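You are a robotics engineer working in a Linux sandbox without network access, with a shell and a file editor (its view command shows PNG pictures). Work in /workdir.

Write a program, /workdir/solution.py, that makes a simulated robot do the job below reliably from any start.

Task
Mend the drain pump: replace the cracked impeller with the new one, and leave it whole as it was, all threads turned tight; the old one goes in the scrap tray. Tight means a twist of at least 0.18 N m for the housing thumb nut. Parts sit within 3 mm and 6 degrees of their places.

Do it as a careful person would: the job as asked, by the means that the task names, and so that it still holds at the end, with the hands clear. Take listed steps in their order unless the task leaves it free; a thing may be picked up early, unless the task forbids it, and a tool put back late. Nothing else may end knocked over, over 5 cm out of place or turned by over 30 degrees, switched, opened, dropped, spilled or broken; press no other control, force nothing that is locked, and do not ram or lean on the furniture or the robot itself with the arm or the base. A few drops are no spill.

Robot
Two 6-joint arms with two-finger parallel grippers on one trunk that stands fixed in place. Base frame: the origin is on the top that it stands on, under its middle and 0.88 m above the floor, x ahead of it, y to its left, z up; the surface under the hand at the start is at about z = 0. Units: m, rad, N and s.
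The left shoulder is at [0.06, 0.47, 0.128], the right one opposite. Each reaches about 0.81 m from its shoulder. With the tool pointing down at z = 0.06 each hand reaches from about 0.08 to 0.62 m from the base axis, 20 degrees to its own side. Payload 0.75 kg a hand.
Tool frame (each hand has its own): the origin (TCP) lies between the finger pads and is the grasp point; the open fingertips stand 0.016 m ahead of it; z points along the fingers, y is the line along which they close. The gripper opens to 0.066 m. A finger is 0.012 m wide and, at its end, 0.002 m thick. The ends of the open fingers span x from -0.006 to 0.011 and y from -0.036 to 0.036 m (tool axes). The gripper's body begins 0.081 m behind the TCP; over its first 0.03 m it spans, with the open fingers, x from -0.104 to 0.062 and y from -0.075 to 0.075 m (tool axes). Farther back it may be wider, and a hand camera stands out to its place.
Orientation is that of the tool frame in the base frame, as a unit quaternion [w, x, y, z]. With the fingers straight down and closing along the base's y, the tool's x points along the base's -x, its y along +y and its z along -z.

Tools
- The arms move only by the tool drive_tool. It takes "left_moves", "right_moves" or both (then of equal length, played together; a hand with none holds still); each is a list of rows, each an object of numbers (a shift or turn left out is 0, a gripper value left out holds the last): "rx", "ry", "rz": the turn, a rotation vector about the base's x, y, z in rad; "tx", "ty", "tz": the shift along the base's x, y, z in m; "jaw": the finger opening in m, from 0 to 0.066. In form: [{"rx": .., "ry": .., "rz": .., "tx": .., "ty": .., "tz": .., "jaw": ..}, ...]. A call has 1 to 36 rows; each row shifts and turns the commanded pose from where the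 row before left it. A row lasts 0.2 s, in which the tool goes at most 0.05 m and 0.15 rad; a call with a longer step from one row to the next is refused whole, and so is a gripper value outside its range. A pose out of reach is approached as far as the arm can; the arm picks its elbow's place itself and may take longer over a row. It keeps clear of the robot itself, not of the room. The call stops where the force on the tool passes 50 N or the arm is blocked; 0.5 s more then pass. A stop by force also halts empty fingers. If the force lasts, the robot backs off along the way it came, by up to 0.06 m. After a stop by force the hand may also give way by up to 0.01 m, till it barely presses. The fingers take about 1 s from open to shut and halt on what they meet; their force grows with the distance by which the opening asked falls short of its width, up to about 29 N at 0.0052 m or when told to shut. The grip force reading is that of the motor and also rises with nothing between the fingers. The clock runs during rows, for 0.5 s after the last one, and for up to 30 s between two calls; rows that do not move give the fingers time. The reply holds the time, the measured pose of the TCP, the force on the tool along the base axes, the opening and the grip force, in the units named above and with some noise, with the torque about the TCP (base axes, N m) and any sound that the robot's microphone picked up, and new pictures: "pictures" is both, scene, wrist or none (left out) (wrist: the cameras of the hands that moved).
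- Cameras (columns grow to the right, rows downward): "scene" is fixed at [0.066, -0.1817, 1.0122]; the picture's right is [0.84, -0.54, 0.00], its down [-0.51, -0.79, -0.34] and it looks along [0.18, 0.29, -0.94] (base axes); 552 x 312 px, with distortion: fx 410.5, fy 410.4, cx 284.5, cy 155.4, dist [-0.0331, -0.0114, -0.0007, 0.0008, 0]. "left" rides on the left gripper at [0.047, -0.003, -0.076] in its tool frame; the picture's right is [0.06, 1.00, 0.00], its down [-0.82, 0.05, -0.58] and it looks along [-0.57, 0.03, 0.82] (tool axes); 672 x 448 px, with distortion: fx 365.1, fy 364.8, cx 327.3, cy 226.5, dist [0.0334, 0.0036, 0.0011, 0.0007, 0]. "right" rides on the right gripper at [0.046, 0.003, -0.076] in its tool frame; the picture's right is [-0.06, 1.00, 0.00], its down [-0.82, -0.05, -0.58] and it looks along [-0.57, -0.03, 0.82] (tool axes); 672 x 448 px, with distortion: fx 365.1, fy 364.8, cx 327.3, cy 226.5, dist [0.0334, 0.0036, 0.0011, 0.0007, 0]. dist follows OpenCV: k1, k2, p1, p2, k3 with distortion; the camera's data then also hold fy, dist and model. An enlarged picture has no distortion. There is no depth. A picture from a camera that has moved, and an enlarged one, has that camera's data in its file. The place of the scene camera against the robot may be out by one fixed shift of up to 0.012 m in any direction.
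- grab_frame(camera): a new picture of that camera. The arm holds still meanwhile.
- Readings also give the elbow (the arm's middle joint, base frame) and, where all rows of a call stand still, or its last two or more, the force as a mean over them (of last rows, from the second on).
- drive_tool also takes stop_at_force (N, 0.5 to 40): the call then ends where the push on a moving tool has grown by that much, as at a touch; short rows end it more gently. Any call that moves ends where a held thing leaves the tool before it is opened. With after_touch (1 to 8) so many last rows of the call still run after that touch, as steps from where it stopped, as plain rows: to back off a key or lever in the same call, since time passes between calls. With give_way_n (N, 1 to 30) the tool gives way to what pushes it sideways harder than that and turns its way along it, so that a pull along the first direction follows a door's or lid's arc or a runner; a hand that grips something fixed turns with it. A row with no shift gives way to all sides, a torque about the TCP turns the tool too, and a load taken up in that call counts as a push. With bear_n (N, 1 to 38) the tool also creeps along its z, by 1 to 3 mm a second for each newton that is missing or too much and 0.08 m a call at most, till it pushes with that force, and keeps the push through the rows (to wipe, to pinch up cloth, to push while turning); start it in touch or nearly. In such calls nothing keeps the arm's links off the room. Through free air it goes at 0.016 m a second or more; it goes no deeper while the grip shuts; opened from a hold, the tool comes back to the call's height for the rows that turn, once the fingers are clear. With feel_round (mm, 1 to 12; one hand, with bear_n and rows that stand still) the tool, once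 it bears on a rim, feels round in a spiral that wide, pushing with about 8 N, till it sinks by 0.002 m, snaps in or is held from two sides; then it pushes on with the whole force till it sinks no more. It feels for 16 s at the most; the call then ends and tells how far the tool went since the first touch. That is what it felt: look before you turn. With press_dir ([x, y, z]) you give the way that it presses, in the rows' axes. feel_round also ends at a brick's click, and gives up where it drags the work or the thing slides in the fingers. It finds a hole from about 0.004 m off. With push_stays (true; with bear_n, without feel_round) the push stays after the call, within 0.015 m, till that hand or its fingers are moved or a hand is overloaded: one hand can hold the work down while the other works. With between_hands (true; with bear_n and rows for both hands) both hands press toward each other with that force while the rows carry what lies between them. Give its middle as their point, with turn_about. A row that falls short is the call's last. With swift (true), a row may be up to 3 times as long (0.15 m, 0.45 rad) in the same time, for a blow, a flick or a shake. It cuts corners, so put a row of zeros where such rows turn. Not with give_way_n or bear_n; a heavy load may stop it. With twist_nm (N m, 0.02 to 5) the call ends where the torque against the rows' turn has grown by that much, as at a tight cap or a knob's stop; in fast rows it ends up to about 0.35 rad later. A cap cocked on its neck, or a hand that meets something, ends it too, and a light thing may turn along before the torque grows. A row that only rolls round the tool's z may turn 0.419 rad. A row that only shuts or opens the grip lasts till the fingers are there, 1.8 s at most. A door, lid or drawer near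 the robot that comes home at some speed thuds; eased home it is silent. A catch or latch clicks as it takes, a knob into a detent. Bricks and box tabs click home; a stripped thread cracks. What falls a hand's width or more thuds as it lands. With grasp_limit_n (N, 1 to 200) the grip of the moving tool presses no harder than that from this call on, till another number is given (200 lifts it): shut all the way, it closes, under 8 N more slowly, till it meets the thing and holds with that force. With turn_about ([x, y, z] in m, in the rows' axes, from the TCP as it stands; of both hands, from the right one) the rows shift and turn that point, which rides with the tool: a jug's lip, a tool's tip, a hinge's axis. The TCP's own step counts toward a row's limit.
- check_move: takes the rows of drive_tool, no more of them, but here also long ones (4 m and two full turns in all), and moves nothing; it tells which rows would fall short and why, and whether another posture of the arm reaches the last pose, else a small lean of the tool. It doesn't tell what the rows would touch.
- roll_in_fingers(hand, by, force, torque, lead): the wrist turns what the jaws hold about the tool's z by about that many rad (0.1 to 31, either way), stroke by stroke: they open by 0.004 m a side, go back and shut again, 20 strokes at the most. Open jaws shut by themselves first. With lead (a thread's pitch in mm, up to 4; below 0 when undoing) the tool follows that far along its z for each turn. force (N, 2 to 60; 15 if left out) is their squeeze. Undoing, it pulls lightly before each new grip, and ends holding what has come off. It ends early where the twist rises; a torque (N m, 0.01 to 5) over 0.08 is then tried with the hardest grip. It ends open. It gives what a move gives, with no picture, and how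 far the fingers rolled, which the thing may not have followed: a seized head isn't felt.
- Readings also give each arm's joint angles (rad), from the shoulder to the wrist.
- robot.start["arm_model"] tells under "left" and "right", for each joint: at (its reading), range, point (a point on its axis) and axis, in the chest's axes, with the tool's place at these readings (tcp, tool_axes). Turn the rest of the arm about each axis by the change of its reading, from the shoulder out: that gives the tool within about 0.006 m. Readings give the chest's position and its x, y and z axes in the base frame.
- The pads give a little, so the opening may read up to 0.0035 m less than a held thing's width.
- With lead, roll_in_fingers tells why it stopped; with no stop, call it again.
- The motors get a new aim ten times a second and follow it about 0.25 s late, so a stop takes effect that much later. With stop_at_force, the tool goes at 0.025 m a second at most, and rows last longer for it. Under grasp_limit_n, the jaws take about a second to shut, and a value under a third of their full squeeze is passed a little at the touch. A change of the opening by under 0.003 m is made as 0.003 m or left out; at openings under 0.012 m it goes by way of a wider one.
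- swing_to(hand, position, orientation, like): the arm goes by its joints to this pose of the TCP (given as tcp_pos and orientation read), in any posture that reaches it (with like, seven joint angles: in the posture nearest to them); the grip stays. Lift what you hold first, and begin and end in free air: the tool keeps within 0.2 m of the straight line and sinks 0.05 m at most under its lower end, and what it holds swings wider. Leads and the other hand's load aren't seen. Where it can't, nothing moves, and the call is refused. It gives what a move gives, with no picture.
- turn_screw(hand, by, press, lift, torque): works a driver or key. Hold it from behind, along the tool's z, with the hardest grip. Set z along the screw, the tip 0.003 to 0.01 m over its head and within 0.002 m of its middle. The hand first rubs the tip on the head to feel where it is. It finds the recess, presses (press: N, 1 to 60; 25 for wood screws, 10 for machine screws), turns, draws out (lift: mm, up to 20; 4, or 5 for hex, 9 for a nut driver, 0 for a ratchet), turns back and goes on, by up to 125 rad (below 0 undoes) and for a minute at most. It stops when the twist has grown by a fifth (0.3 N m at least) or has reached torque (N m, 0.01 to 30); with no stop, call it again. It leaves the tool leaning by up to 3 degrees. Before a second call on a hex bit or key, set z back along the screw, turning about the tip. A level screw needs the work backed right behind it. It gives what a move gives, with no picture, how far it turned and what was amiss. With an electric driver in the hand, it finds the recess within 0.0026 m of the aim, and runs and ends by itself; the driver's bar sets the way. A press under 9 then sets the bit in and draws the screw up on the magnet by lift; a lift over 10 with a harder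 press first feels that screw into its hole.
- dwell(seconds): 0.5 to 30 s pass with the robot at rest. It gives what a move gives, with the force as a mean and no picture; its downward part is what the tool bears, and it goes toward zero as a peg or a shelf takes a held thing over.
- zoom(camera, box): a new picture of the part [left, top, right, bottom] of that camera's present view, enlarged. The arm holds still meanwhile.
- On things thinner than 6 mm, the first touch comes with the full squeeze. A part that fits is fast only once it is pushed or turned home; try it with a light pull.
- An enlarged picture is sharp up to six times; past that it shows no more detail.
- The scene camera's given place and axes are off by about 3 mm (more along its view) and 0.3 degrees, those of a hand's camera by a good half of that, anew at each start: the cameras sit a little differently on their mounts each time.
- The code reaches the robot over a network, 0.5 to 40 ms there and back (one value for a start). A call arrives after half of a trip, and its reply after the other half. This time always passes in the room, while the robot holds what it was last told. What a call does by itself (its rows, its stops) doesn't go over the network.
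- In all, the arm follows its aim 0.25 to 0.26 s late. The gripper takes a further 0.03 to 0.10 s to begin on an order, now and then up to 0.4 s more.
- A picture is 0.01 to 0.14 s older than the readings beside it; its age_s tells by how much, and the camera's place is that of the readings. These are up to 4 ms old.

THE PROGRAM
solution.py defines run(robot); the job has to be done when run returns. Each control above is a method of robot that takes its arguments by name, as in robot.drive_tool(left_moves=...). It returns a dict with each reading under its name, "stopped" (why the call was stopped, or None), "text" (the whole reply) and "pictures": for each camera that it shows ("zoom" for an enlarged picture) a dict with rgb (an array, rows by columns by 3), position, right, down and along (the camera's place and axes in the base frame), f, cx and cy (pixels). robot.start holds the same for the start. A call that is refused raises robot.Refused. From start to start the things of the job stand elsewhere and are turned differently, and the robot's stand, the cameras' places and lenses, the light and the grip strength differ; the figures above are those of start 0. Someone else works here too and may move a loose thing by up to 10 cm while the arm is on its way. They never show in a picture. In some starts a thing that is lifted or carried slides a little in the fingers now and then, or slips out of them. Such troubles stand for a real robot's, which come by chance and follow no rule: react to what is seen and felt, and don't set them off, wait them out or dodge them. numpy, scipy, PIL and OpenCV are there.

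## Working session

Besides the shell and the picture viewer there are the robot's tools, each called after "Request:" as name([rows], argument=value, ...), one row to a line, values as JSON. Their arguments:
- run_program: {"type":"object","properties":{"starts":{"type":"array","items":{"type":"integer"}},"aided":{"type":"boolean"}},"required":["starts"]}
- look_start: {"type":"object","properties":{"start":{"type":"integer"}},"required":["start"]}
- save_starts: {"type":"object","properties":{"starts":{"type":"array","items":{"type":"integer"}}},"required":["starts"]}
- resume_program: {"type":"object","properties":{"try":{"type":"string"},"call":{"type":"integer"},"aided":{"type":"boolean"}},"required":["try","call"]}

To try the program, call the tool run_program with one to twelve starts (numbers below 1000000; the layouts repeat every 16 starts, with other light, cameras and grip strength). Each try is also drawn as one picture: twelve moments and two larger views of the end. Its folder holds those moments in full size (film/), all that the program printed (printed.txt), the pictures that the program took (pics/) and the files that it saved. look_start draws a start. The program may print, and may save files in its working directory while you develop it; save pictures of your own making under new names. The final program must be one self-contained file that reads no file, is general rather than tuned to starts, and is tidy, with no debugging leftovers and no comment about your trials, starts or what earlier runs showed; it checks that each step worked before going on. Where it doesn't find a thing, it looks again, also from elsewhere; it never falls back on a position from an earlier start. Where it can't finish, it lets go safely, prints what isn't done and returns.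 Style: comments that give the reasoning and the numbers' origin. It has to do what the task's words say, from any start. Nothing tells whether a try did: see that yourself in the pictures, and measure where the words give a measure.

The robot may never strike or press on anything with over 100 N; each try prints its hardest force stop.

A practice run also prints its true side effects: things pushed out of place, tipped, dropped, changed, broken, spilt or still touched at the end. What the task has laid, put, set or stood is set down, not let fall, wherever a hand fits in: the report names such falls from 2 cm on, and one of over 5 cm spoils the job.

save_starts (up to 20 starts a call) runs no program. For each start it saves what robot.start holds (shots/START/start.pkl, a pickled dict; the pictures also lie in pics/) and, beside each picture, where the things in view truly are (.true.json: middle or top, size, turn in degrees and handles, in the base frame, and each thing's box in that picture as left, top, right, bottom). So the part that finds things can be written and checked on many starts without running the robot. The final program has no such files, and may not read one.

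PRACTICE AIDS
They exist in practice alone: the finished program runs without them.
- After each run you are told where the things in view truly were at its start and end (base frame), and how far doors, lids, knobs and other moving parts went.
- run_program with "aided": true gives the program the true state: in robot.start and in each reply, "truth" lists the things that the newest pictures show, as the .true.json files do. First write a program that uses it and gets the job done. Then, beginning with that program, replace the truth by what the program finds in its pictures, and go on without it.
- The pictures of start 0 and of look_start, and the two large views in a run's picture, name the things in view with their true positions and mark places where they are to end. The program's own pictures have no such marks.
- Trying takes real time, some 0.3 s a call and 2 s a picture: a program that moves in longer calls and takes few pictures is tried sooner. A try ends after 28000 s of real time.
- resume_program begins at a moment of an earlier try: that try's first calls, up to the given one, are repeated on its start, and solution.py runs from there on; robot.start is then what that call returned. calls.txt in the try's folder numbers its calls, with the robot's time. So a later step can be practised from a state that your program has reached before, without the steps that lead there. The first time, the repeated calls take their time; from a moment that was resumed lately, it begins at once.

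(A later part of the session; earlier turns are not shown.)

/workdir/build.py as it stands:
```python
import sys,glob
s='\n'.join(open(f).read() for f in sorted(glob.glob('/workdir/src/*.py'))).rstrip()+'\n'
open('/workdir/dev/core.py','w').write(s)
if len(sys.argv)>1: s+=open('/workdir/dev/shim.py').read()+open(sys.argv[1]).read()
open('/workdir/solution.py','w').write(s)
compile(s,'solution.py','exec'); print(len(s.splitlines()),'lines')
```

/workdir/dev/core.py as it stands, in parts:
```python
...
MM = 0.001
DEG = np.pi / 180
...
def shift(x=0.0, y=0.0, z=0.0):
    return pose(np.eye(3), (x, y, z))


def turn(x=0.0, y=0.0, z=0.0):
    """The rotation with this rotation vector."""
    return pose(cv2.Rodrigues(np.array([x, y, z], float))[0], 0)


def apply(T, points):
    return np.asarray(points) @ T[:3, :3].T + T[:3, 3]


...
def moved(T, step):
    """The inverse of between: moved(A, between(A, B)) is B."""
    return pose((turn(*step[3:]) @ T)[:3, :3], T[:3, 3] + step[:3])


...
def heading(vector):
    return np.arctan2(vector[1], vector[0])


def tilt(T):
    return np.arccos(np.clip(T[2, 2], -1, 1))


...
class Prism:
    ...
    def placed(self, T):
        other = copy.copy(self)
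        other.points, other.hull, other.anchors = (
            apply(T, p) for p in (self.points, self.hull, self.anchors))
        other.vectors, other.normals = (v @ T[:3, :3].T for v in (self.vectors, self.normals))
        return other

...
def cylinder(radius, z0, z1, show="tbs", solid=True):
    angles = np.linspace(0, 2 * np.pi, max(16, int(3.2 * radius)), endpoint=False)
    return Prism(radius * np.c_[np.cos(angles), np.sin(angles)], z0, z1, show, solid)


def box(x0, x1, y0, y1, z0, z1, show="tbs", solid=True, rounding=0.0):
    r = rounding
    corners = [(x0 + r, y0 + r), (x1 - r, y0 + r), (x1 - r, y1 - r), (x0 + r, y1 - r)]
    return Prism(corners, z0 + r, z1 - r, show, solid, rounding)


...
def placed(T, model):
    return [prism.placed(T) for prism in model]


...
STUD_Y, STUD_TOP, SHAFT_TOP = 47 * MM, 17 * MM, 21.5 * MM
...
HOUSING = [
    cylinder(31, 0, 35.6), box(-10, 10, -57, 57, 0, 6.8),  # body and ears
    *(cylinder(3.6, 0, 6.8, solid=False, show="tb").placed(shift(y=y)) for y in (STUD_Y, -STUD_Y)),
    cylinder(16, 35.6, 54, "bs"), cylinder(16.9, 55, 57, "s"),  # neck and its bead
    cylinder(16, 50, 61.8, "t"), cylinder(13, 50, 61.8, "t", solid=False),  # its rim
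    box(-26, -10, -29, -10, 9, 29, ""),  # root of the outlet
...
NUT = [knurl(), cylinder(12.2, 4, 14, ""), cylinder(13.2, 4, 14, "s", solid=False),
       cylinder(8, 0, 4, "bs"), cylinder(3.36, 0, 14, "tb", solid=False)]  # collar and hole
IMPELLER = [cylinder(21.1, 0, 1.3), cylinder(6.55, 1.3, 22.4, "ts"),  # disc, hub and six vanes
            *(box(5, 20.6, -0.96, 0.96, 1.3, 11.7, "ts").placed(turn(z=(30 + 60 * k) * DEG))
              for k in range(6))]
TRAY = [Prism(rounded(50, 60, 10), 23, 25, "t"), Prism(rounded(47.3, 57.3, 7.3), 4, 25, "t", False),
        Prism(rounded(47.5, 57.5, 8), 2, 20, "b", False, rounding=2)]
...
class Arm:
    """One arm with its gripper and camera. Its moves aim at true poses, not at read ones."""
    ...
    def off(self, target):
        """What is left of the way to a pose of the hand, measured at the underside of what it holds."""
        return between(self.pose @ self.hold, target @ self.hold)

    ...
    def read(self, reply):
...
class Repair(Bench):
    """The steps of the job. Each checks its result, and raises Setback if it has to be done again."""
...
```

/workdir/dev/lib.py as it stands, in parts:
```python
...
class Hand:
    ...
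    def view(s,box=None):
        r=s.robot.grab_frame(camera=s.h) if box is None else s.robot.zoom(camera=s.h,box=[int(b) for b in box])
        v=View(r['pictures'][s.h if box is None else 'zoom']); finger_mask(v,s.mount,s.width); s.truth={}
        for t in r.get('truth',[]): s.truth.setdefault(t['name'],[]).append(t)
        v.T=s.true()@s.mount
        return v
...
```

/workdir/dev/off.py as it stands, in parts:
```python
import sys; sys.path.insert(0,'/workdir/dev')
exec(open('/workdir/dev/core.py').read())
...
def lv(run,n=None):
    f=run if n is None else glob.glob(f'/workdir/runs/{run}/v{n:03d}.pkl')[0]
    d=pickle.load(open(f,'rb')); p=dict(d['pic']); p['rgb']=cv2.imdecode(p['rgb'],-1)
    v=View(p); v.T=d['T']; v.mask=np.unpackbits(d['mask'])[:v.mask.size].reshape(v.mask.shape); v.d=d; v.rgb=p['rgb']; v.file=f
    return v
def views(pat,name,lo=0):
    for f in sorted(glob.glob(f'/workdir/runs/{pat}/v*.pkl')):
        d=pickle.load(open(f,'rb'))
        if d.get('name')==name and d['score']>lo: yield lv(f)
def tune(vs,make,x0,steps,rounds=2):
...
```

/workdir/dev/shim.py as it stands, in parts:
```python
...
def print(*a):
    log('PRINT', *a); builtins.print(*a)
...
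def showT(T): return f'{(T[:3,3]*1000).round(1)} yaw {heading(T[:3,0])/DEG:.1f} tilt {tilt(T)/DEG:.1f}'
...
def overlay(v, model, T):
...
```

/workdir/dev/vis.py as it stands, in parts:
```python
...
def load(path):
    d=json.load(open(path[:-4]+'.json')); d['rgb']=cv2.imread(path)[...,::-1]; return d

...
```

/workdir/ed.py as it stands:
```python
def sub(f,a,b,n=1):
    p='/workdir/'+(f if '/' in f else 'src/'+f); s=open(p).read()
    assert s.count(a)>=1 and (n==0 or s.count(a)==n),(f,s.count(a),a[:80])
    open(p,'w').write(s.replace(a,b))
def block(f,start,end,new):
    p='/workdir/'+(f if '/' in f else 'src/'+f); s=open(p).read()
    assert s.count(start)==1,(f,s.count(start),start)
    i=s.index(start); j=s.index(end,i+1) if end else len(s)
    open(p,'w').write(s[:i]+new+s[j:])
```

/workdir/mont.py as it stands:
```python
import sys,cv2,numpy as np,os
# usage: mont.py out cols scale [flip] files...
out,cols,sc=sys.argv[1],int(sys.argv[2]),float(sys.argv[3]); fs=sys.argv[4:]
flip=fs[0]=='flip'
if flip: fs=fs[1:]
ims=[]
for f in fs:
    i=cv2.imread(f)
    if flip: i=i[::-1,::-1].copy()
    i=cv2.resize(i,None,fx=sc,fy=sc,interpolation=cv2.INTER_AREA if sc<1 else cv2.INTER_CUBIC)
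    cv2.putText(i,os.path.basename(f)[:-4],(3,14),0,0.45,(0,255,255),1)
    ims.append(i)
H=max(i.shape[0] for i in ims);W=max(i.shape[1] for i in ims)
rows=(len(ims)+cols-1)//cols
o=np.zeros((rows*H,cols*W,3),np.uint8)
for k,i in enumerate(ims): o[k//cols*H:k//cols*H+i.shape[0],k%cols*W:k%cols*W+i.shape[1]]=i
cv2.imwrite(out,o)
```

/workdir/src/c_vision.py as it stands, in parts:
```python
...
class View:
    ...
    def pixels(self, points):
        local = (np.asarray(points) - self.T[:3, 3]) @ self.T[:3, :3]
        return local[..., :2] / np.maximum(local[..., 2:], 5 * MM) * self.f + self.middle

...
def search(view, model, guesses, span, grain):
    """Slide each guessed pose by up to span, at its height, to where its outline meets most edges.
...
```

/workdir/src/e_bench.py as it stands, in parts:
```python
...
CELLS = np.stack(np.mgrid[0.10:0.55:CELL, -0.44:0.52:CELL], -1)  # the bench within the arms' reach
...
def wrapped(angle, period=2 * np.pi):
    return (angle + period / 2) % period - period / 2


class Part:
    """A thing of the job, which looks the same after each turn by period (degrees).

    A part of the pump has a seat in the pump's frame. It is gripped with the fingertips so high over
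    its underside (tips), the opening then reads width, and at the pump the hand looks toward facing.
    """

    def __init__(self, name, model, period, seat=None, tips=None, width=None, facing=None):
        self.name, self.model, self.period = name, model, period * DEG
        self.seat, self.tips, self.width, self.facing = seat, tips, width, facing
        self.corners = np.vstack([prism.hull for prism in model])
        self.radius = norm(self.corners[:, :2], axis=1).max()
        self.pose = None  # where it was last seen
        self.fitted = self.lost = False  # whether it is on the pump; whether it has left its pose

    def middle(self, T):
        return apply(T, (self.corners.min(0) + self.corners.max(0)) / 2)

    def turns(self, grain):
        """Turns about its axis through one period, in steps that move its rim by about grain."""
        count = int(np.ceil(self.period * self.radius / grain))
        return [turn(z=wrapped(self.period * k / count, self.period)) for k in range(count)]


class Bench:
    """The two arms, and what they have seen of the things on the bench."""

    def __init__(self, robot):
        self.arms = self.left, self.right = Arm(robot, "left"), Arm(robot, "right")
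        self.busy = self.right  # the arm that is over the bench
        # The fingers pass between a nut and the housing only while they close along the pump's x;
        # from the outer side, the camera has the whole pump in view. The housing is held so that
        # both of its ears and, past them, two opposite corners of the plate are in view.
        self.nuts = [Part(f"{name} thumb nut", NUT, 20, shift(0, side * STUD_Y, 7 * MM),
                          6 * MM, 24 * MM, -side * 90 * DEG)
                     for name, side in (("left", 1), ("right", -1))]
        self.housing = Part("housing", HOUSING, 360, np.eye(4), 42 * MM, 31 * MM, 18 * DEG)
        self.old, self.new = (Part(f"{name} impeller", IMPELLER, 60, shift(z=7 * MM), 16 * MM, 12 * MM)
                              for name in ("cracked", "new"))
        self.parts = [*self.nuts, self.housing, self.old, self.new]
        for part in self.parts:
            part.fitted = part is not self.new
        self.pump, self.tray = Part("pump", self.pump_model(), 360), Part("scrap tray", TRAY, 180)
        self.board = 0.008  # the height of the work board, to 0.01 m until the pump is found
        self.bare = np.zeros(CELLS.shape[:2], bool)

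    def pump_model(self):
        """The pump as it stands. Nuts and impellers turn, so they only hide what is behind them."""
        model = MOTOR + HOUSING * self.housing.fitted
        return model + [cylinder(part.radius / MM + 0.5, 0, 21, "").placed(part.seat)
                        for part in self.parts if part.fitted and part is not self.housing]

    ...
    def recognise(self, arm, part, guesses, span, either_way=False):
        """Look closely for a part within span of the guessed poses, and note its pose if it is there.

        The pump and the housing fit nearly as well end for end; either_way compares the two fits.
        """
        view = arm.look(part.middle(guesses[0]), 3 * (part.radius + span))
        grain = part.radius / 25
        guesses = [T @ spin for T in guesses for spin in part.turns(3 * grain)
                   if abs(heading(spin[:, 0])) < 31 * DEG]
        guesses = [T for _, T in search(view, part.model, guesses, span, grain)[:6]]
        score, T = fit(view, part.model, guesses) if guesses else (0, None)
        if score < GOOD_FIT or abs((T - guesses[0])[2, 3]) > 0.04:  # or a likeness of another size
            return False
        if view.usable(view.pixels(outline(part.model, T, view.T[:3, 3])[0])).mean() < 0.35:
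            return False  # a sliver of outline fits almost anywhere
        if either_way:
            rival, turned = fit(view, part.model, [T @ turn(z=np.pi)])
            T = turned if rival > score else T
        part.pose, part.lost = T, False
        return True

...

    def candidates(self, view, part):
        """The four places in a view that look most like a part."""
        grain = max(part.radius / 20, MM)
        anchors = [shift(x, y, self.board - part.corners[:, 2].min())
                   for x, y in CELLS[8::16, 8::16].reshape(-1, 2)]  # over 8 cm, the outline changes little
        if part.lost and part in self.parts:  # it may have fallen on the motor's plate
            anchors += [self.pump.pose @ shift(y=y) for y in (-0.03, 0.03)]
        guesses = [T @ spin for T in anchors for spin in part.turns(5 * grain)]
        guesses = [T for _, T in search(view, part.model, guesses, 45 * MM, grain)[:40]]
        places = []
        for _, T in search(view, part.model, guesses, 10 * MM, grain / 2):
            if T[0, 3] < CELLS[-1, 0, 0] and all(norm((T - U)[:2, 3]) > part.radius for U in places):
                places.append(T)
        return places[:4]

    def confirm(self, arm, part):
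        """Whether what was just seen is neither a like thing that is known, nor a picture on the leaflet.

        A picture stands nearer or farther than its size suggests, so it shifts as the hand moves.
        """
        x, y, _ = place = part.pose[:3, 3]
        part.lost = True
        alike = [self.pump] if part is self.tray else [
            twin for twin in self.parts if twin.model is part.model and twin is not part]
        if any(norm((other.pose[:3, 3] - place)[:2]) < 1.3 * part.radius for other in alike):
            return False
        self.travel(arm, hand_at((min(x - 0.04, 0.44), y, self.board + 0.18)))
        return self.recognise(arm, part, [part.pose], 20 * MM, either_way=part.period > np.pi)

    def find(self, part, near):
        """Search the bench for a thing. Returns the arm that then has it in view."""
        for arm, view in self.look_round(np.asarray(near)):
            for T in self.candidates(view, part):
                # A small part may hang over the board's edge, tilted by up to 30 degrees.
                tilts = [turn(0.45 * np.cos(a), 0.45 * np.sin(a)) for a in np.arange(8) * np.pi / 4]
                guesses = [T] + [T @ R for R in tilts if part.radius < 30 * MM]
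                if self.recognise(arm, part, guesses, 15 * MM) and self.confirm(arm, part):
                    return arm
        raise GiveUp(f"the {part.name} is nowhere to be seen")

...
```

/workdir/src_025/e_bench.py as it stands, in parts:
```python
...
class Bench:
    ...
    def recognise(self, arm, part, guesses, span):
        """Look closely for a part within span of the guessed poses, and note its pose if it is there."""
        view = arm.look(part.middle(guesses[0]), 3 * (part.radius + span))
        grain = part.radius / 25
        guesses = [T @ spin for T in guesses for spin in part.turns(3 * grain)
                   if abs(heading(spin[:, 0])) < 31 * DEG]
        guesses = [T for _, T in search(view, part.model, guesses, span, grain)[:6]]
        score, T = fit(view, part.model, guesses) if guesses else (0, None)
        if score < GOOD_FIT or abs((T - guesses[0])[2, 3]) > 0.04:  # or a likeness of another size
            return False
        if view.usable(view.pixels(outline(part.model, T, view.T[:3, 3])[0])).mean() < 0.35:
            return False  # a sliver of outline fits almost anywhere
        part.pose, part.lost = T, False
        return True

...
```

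View /tmp/m.png

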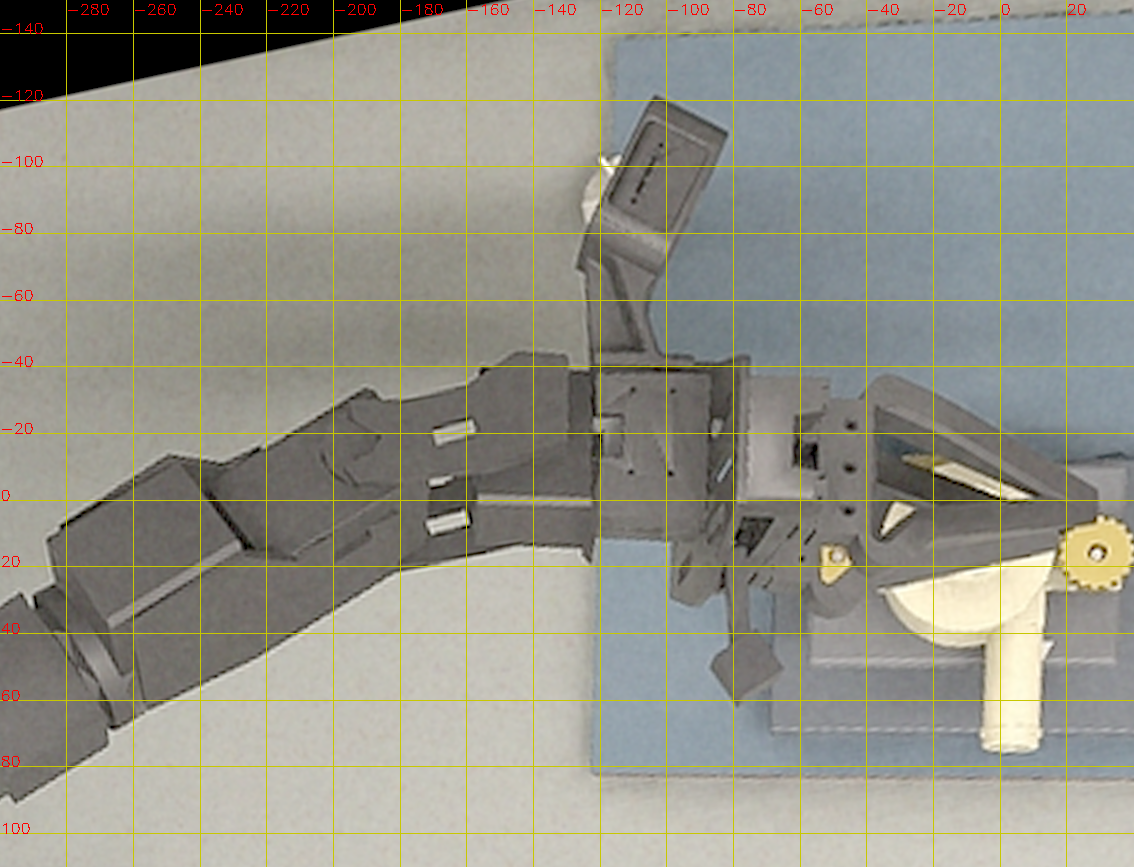

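```bash
cd /workdir && cat > /tmp/e.py <<'E'
import sys; sys.path.insert(0,'/workdir')
from ed import *
block('e_bench.py','class Part:','class Bench:','''class Thing:
    """A thing of the job, which looks the same after each turn by period.

    Its model fits nearly as well after the motion likeness, if there is one. faces tells the ways in
    which it can lie, by what then points up: degrees from its z axis, and round that from its x axis.
    """

    period, likeness, faces = 360 * DEG, None, [(0, 0)]

    def __init__(self, name, model, **traits):
        self.name, self.model = name, model
        self.corners = np.vstack([prism.hull for prism in model])
        self.radius = norm(self.corners[:, :2], axis=1).max()
        self.pose = None  # where it was last seen
        self.fitted = self.lost = False  # whether it is on the pump; whether it has left its pose
        vars(self).update(traits)

    @property
    def toppled(self):
        return self.pose is not None and tilt(self.pose) > 50 * DEG

    def middle(self, T):
        return apply(T, (self.corners.min(0) + self.corners.max(0)) / 2)

    def turns(self, grain, period):
        """Turns through one period, in steps that move its rim by about grain."""
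        count = int(np.ceil(period * self.radius / grain))
        return [turn(z=wrapped(period * k / count, period)) for k in range(count)]

    def grounded(self, T):
        """The pose with this rotation in which it touches the plane z = 0, its middle over the origin."""
        return shift(*-self.middle(T)[:2], -apply(T, self.corners)[:, 2].min()) @ T

    def attitudes(self, grain):
        """All the ways in which it can lie at the origin."""
        return [spin @ self.grounded(turn(y=-down * DEG) @ turn(z=-around * DEG)) for down, around in self.faces
                for spin in self.turns(grain, 2 * np.pi if down % 180 else self.period)]


class Part(Thing):
    """A part of the pump, with a seat in the pump's frame. Its faces are those of its convex hull.

    Standing, it is gripped with the fingertips so high over its underside (tips), and at the pump the
    hand looks toward facing. Toppled, it is gripped across its axis at the height waist. widths are
    the openings read in these two grips.
    """

    facing = None

    @property
    def width(self):
        return self.widths[int(self.toppled)]


class Nut(Part):
    period, likeness, faces = 20 * DEG, shift(z=18 * MM) @ turn(x=np.pi), [(0, 0), (90, 0), (180, 0)]
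    tips, waist, widths = 6 * MM, 9 * MM, (24 * MM, 24 * MM)


class Impeller(Part):
    period, faces = 60 * DEG, [(0, 0), (92, 30), (138, 0)]
    seat, tips, waist, widths = shift(z=7 * MM), 16 * MM, 4 * MM, (12 * MM, 40.5 * MM)


class Housing(Part):
    likeness = turn(z=np.pi)
    faces = [(0, 0), (90, 158), (90, 202), (120, 135), (120, 180), (120, 225), (121, 310), (127, 76), (180, 0)]
    seat, tips, waist, widths = np.eye(4), 42 * MM, 53 * MM, (31 * MM, 31 * MM)
    facing = 18 * DEG  # so that both ears and, past them, two opposite corners of the plate are in view


''')
block('e_bench.py','        # The fingers pass between a nut','        self.board = 0.008','''        # The fingers pass between a nut and the housing only while they close along the pump's x;
        # from the outer side, the camera has the whole pump in view.
        self.nuts = [Nut(f"{name} thumb nut", NUT, fitted=True, seat=shift(0, side * STUD_Y, 7 * MM),
                         facing=-side * 90 * DEG) for name, side in (("left", 1), ("right", -1))]
        self.housing = Housing("housing", HOUSING, fitted=True)
        self.old, self.new = Impeller("cracked impeller", IMPELLER, fitted=True), Impeller("new impeller", IMPELLER)
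        self.parts = [*self.nuts, self.housing, self.old, self.new]
        self.pump = Thing("pump", self.pump_model(), likeness=turn(z=np.pi))
        self.tray = Thing("scrap tray", TRAY, period=180 * DEG)
''')
sub('e_bench.py','for spin in part.turns(3 * grain)','for spin in part.turns(3 * grain, part.period)')
sub('e_bench.py','''        """Look closely for a part within span of the guessed poses, and note its pose if it is there.

        The pump and the housing fit nearly as well end for end; either_way compares the two fits.
        """''','''        """Look closely for a part within span of the guessed poses, and note its pose if it is there."""''')
sub('e_bench.py','''        if either_way:
            rival, turned = fit(view, part.model, [T @ turn(z=np.pi)])''','''        if either_way and part.likeness is not None:
            rival, turned = fit(view, part.model, [T @ part.likeness])''')
sub('e_bench.py','either_way=part.period > np.pi','either_way=True')
block('e_bench.py','    def candidates(','    def confirm(','''    def candidates(self, view, part):
        """For the four places in a view that look most like a part, the likeliest poses of it there."""
        grain = max(part.radius / 20, MM)
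        # Over 8 cm, the outline changes little.
        anchors = [shift(x, y, self.board) for x, y in CELLS[8::16, 8::16].reshape(-1, 2)]
        if part.lost and part in self.parts:  # it may have fallen on the motor's plate
            anchors += [self.pump.pose @ shift(y=y) for y in (-0.03, 0.03)]
        anchors = [T for T in anchors if (abs(view.pixels(T[:3, 3]) / view.size - 0.5) < 0.65).all()]
        guesses = [T @ attitude for attitude in part.attitudes(5 * grain) for T in anchors]
        guesses = [T for _, T in search(view, part.model, guesses, 45 * MM, grain)[:40 * len(part.faces)]]
        places = []
        for _, T in search(view, part.model, guesses, 10 * MM, grain / 2):
            near = [poses for poses in places if norm((T - poses[0])[:2, 3]) < 1.3 * part.radius]
            if near:
                near[0].append(T)
            elif T[0, 3] < CELLS[-1, 0, 0]:
                places.append([T])
        return [poses[:6] for poses in places[:4]]

''')
sub('e_bench.py','''            for T in self.candidates(view, part):''','''            for poses in self.candidates(view, part):''')
sub('e_bench.py','''guesses = [T] + [T @ R for R in tilts if''','''guesses = poses + [poses[0] @ R for R in tilts if''')
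E
python3 /tmp/e.py; python3 build.py; cat > dev/cand.py <<'E'
exec(open('/workdir/dev/off.py').read())
def bench(run,n):
    st=pickle.load(open(f'/workdir/runs/{run}/state_{n}.pkl','rb'))
    Arm.__init__=lambda s,r,name: s.__dict__.update(st['arms'][name])
    job=Repair(None); job.__dict__.update(st['job'])
    for p in job.parts+[job.pump,job.tray]: p.__dict__.update(st['parts'][p.name])
    return job
class Eye:
    def __init__(s,v): s.v=v
    def look(s,*a): return s.v
_f=fit; LAST=[]
def fit(*a):
    r=_f(*a); LAST.append(r); return r
E
cat > /tmp/c.py <<'E'
exec(open('/workdir/dev/cand.py').read())
job=bench('027_start56',631); h=job.housing; h.lost=True
for n,z in ((172,173),(175,176)):
    v=lv('027_start56',n); t=time.time(); C=job.candidates(v,h); print(time.time()-t)
    for c in C: print([showT(T) for T in c[:3]])
    t=time.time(); z=lv('027_start56',z); print(job.recognise(Eye(z),h,C[0],15*MM,True),[(round(s,2),showT(T)) for s,T in LAST],time.time()-t)
    cv2.imwrite(f'/tmp/o{n}.png',overlay(z,h.model,LAST[0][1])); LAST.clear()
nut=job.nuts[0]; R=[]
for run in sorted(glob.glob('runs/027_*')):
    row=[]
    for v in views(run[5:],'nut',.5):
        T=v.d['fitT']
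        if T[2,3]<0.03: row.append(f"{v.file[-7:-4]}:{v.d['score']*100:.0f}/{_f(v,NUT,[T@nut.likeness])[0]*100:.0f}")
    print(run[-2:],*row[:14])
E
python3 /tmp/c.py; python3 mont.py /tmp/m.png 2 1 /tmp/o172.png /tmp/o175.png
```

```text
1387 lines
10.316742658615112
['[336.8 182.1  53.7] yaw -146.5 tilt 120.0', '[355.5 181.8  55.4] yaw 30.3 tilt 121.0', '[353.7 181.4  55.4] yaw 30.3 tilt 121.0']
['[298.2 508.7  55.4] yaw -149.7 tilt 121.0', '[306.3 508.9  55.4] yaw -149.7 tilt 121.0', '[299.1 507.   59.2] yaw -29.3 tilt 127.0']
['[418.3 364.7  39.6] yaw 34.6 tilt 90.0', '[407.8 367.7  39.6] yaw 48.5 tilt 90.0', '[414.9 367.3  39.6] yaw 34.6 tilt 90.0']
['[544.  281.5  59.2] yaw -98.5 tilt 127.0', '[543.9 289.1  59.2] yaw -98.5 tilt 127.0', '[574.  204.1  59.2] yaw -98.5 tilt 127.0']
False [(np.float64(0.0), '[363.8 196.4  55.4] yaw 49.1 tilt 121.0')] 0.26862025260925293
18.3970365524292
['[161.6 473.3  39.6] yaw 90.0 tilt 90.0', '[161.8 456.8  40. ] yaw -90.0 tilt 90.0', '[161.3 444.3  40. ] yaw -90.0 tilt 90.0']
['[407.7 361.7  39.6] yaw 34.6 tilt 90.0', '[408.2 363.   39.6] yaw 34.6 tilt 90.0', '[401.7 365.1  39.6] yaw 48.5 tilt 90.0']
['[213.4 184.9  55.4] yaw 30.3 tilt 121.0', '[244.4 119.6  59.2] yaw 164.5 tilt 127.0', '[242.8 119.6  59.2] yaw 164.5 tilt 127.0']
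['[485.5 483.4  53.7] yaw 96.9 tilt 120.0', '[462.  482.4  55.4] yaw -149.7 tilt 121.0', '[468.9 485.4  53.7] yaw 33.5 tilt 120.0']
False [] 0.06681609153747559Traceback (most recent call last):
  File "/tmp/c.py", line 7, in <module>
    cv2.imwrite(f'/tmp/o{n}.png',overlay(z,h.model,LAST[0][1])); LAST.clear()
                                                   ~~~~^^^
IndexError: list index out of range
```

View /tmp/m.png

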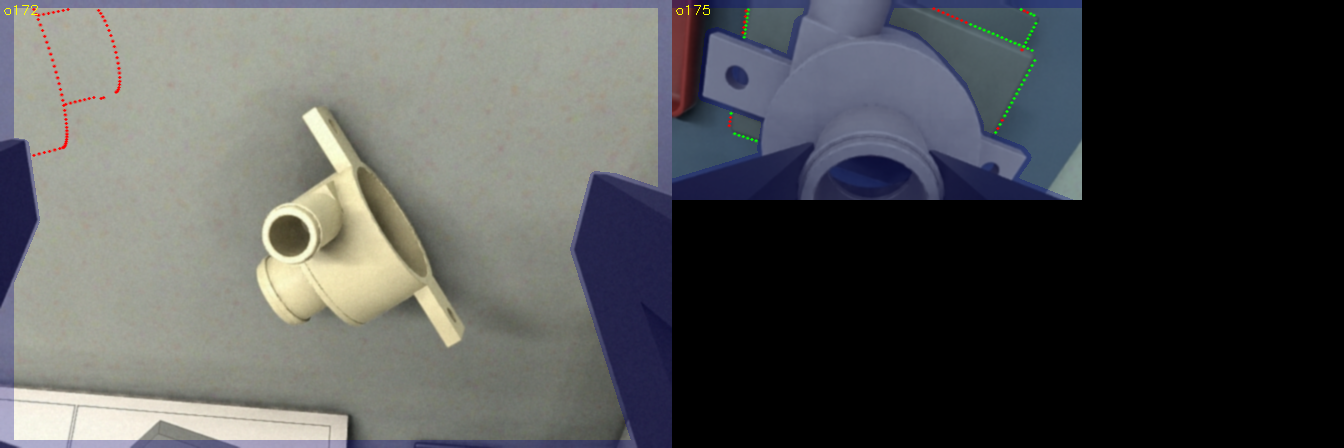

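```bash
cd /workdir && cat > /tmp/c.py <<'E'
exec(open('/workdir/dev/cand.py').read())
job=bench('027_start56',631); h=job.housing; h.lost=True; print(job.board)
for n,z in ((172,173),(175,176)):
    v=lv('027_start56',n); z=lv('027_start56',z)
    G=[shift(.437,.339,job.board-.012)@turn(z=a*DEG)@h.grounded(turn(y=-t*DEG)@turn(z=-az*DEG)) for a in range(40,90,5) for t in (90,100,110,120) for az in range(150,211,6)]
    S=search(z,h.model,G,.03,.002); sc,T=fit(z,h.model,[T for _,T in S[:8]]); print(sc,showT(T),heading(T[2])/DEG,apply(T,h.corners)[:,2].min())
    cv2.imwrite(f'/tmp/o{n}.png',overlay(z,h.model,T))
    C=job.candidates(v,h)
    for g in (3.75,2.5,1.9,1):
        print(g,'true',[round(search(v,h.model,[shift(z=dz)@moved(T,np.r_[0,0,0,0,0,a*DEG])],.02,g*MM)[0][0],2) for dz,a in ((0,0),(.012,0),(.012,4),(.012,7))],'false',[round(search(v,h.model,c[:1],.02,g*MM)[0][0],2) for c in C])
nut=job.nuts[0]; R=[]
for run in sorted(glob.glob('runs/027_*')):
    row=[]
    for v in views(run[5:],'nut',.5):
        T=v.d['fitT']
        if T[2,3]<0.03: row.append(f"{v.file[-7:-4]}:{v.d['score']*100:.0f}/{_f(v,NUT,[T@nut.likeness])[0]*100:.0f}")
    print(run[-2:],*row[:14])
E
python3 /tmp/c.py; python3 mont.py /tmp/m.png 2 1 /tmp/o172.png /tmp/o175.png
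```

```text
0.008979003210841871
0.3295711060948081 [451.3 338.9  13.3] yaw 5.1 tilt 96.4 161.69056467063507 -0.021170300593098414
3.75 true [np.float64(0.35), np.float64(0.32), np.float64(0.26), np.float64(0.13)] false [np.float64(1.1), np.float64(0.86), np.float64(0.88), np.float64(0.56)]
2.5 true [np.float64(0.33), np.float64(0.31), np.float64(0.26), np.float64(0.14)] false [np.float64(0.77), np.float64(0.6), np.float64(0.77), np.float64(0.49)]
1.9 true [np.float64(0.33), np.float64(0.31), np.float64(0.26), np.float64(0.14)] false [np.float64(0.6), np.float64(0.6), np.float64(0.63), np.float64(0.49)]
1 true [np.float64(0.29), np.float64(0.27), np.float64(0.23), np.float64(0.14)] false [np.float64(0.46), np.float64(0.35), np.float64(0.49), np.float64(0.43)]
0.3458333333333333 [424.2 402.7  27.6] yaw 179.5 tilt 90.7 -145.11685350304202 -0.01332108406899606
3.75 true [np.float64(0.39), np.float64(0.45), np.float64(0.35), np.float64(0.41)] false [np.float64(0.99), np.float64(0.65), np.float64(0.87), np.float64(0.59)]
2.5 true [np.float64(0.33), np.float64(0.38), np.float64(0.31), np.float64(0.33)] false [np.float64(0.77), np.float64(0.56), np.float64(0.62), np.float64(0.49)]
1.9 true [np.float64(0.33), np.float64(0.38), np.float64(0.31), np.float64(0.33)] false [np.float64(0.77), np.float64(0.56), np.float64(0.49), np.float64(0.49)]
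1 true [np.float64(0.28), np.float64(0.31), np.float64(0.26), np.float64(0.27)] false [np.float64(0.48), np.float64(0.46), np.float64(0.37), np.float64(0.38)]
48 053:94/58 098:75/47 104:86/68 105:88/70 108:89/64 109:90/66 110:90/65 111:87/65 112:88/68 188:94/58 189:98/60 190:98/59 191:95/58 192:94/57
49 051:95/58 096:94/58 160:92/56 161:91/56 162:94/58 163:91/54 164:88/46 205:97/60 206:97/61 207:95/58 208:91/56 209:89/48
50 052:94/58 096:94/57 161:94/57 162:95/58 163:96/59 164:94/57 165:95/49 203:95/58 204:91/55 205:93/56 206:94/57 207:94/57 208:92/48
52 050:96/59 088:81/49 153:96/59 154:96/58 155:94/58 156:91/56 157:91/47 193:83/51 194:86/52 195:87/52 196:93/59 197:97/51
53 050:98/61 088:96/59 162:93/57 163:95/60 164:94/59 165:93/57 166:94/57 167:90/54 168:93/49 206:96/58 207:94/57 208:96/60 209:89/53 210:96/48
55 053:97/60 096:94/59 160:90/55 161:95/59 162:96/59 163:94/57 164:93/56 165:91/55 166:98/50 208:93/56 209:90/55 210:90/54 211:90/54 212:89/47
56 055:91/56 105:95/58
57 051:95/60 097:97/60 162:98/60 163:96/60 164:95/57 165:96/58 166:94/57 167:93/56 168:93/56 169:93/49 204:94/58 205:90/54 206:89/53 207:91/54
58 053:97/60 095:98/61 155:94/58 156:97/60 157:96/60 158:94/56 159:97/49 196:94/58 197:95/59 198:95/58 199:92/56 200:92/56
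60 053:96/59 090:95/58 170:95/58 171:96/60 172:94/59 173:94/57 174:94/57 175:97/49 208:97/60 209:93/56 210:92/56 211:92/55 212:98/50
62 061:92/56 103:94/57 182:95/58 183:97/59 184:96/59 185:94/57 186:97/49 228:90/54 229:92/56 230:93/57 231:85/52 232:93/48
63 048:90/56 088:95/59 144:92/55 145:90/54 146:90/54 147:91/54 148:95/50 185:93/58 186:87/53 187:88/53 188:90/55 189:91/46
```

View /tmp/m.png

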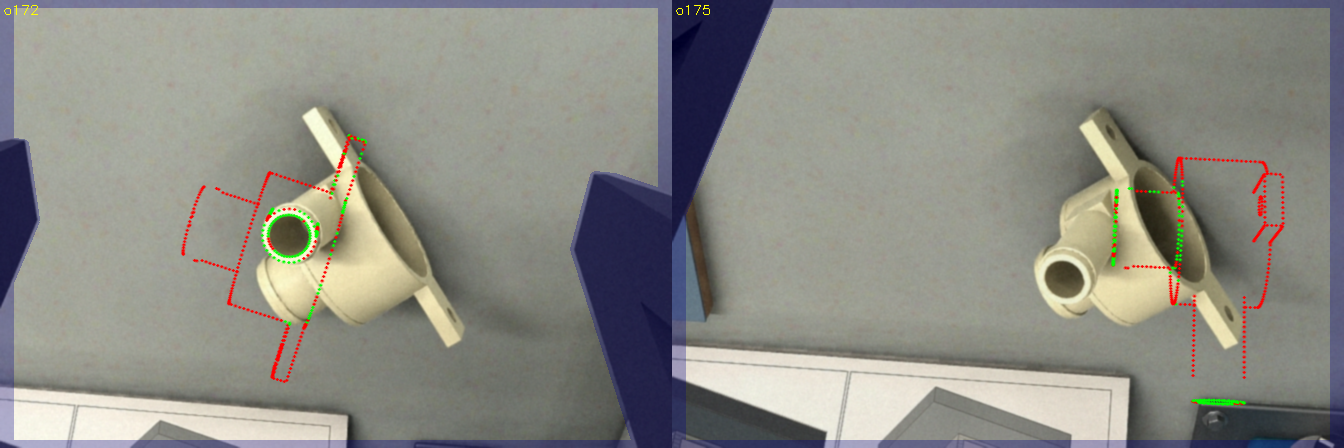

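```bash
cd /workdir && cat > /tmp/c.py <<'E'
exec(open('/workdir/dev/cand.py').read())
job=bench('027_start56',631); h=job.housing; h.lost=True; print(job.board)
for n,z in ((172,173),(175,176)):
    v=lv('027_start56',n); z=lv('027_start56',z)
    G=[shift(.437,.339,job.board-.012)@turn(z=a*DEG)@h.grounded(turn(y=-t*DEG)@turn(z=-az*DEG)) for a in range(100,160,5) for t in (90,100,110,120) for az in range(150,211,6)]
    S=search(z,h.model,G,.03,.002); sc,T=fit(z,h.model,[T for _,T in S[:8]]); print(sc,showT(T),heading(T[2])/DEG,apply(T,h.corners)[:,2].min())
    cv2.imwrite(f'/tmp/o{n}.png',overlay(z,h.model,T)); pickle.dump(T,open(f'/tmp/T{n}.pkl','wb'))
    for g in (3.75,2.5,1.9,1):
        print(g,'true',np.array([round(search(v,h.model,[shift(z=dz)@moved(T,np.r_[0,0,0,0,0,a*DEG])],.02,g*MM)[0][0],2) for dz,a in ((0,0),(.012,0),(.012,4),(.012,7))]))
nut=job.nuts[0]
for n in (105,256):
    v=lv('027_start48',n); sc,T=_f(v,NUT,[v.d['fitT']@nut.likeness]); cv2.imwrite(f'/tmp/o{n}.png',cv2.resize(overlay(v,NUT,T)[75:374,112:560],(672,448)))
E
python3 /tmp/c.py; python3 mont.py /tmp/m.png 2 1 /tmp/o172.png /tmp/o175.png /tmp/o105.png /tmp/o256.png
```

```text
0.008979003210841871
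0.7470355731225297 [421.7 366.6  27. ] yaw 39.6 tilt 90.0 157.0798152065758 -0.00440228645261595
3.75 true [0.96 0.94 0.84 0.79]
2.5 true [0.88 0.86 0.77 0.7 ]
1.9 true [0.79 0.75 0.64 0.6 ]
1 true [0.73 0.69 0.55 0.49]
0.7870722433460076 [421.2 364.6  26.9] yaw 39.0 tilt 89.9 157.2859392330314 -0.004352736745256332
3.75 true [0.71 0.7  0.65 0.56]
2.5 true [0.67 0.65 0.57 0.5 ]
1.9 true [0.67 0.65 0.57 0.5 ]
1 true [0.62 0.58 0.48 0.43]
```

View /tmp/m.png

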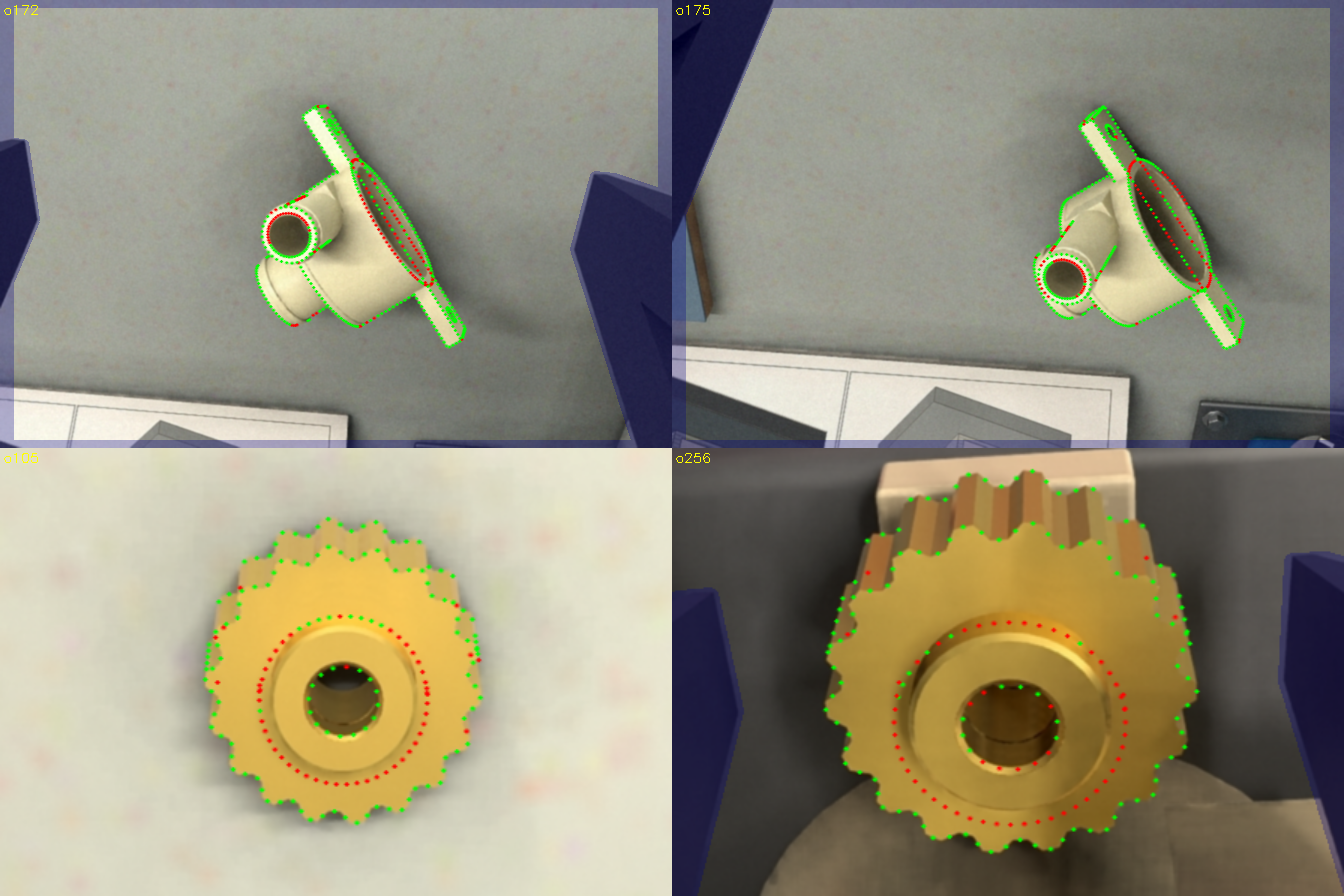

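```bash
cd /workdir && cat > /tmp/c.py <<'E'
exec(open('/workdir/dev/cand.py').read())
vs=[]
for n in (104,105,108,110,112,231,234,238,242,256,275):
    v=lv('027_start48',n); v.d['fitT']=v.d['fitT']@Nut.likeness; vs.append(v)
mk=lambda r,z,rh,zh: NUT[:3]+[cylinder(r,z,4,"bs"),cylinder(3.36,0,14,"t",solid=False),cylinder(rh,zh,14,"b",solid=False)]
tune(vs,mk,[6.8,0,3.4,0],[.1,.15,.1,.15])
vs=[]
for n,z in ((172,173),(175,176)):
    v=lv('027_start56',z); v.d['fitT']=pickle.load(open(f'/tmp/T{n}.pkl','rb')); vs.append(v)
mk=lambda ri,ro,rb,L: [HOUSING[0],cylinder(ri,0,30,"b",solid=False),box(-10,10,-57,57,0,6.8)]+HOUSING[2:-3]+placed(shift(0,-18.6*MM,19*MM)@turn(y=-np.pi/2),[cylinder(10,30,63,"s"),cylinder(ro,0,L,"t"),cylinder(rb,60,L,"t",solid=False)])
tune(vs,mk,[28.5,10,7.4,71.6],[.25,.15,.2,.3])
E
python3 /tmp/c.py
```

```text
start 0.7459044009218284
[7.1, 0.15, 3.4, 0.3] 0.9202675407576255
[7.1, 0.3, 3.4, 0.45] 0.9249138613261394
start 0.7347219948709554
[26.75, 9.85, 7.4, 71.6] 0.8067699490662139
[26.75, 9.85, 7.4, 71.6] 0.8067699490662139
```

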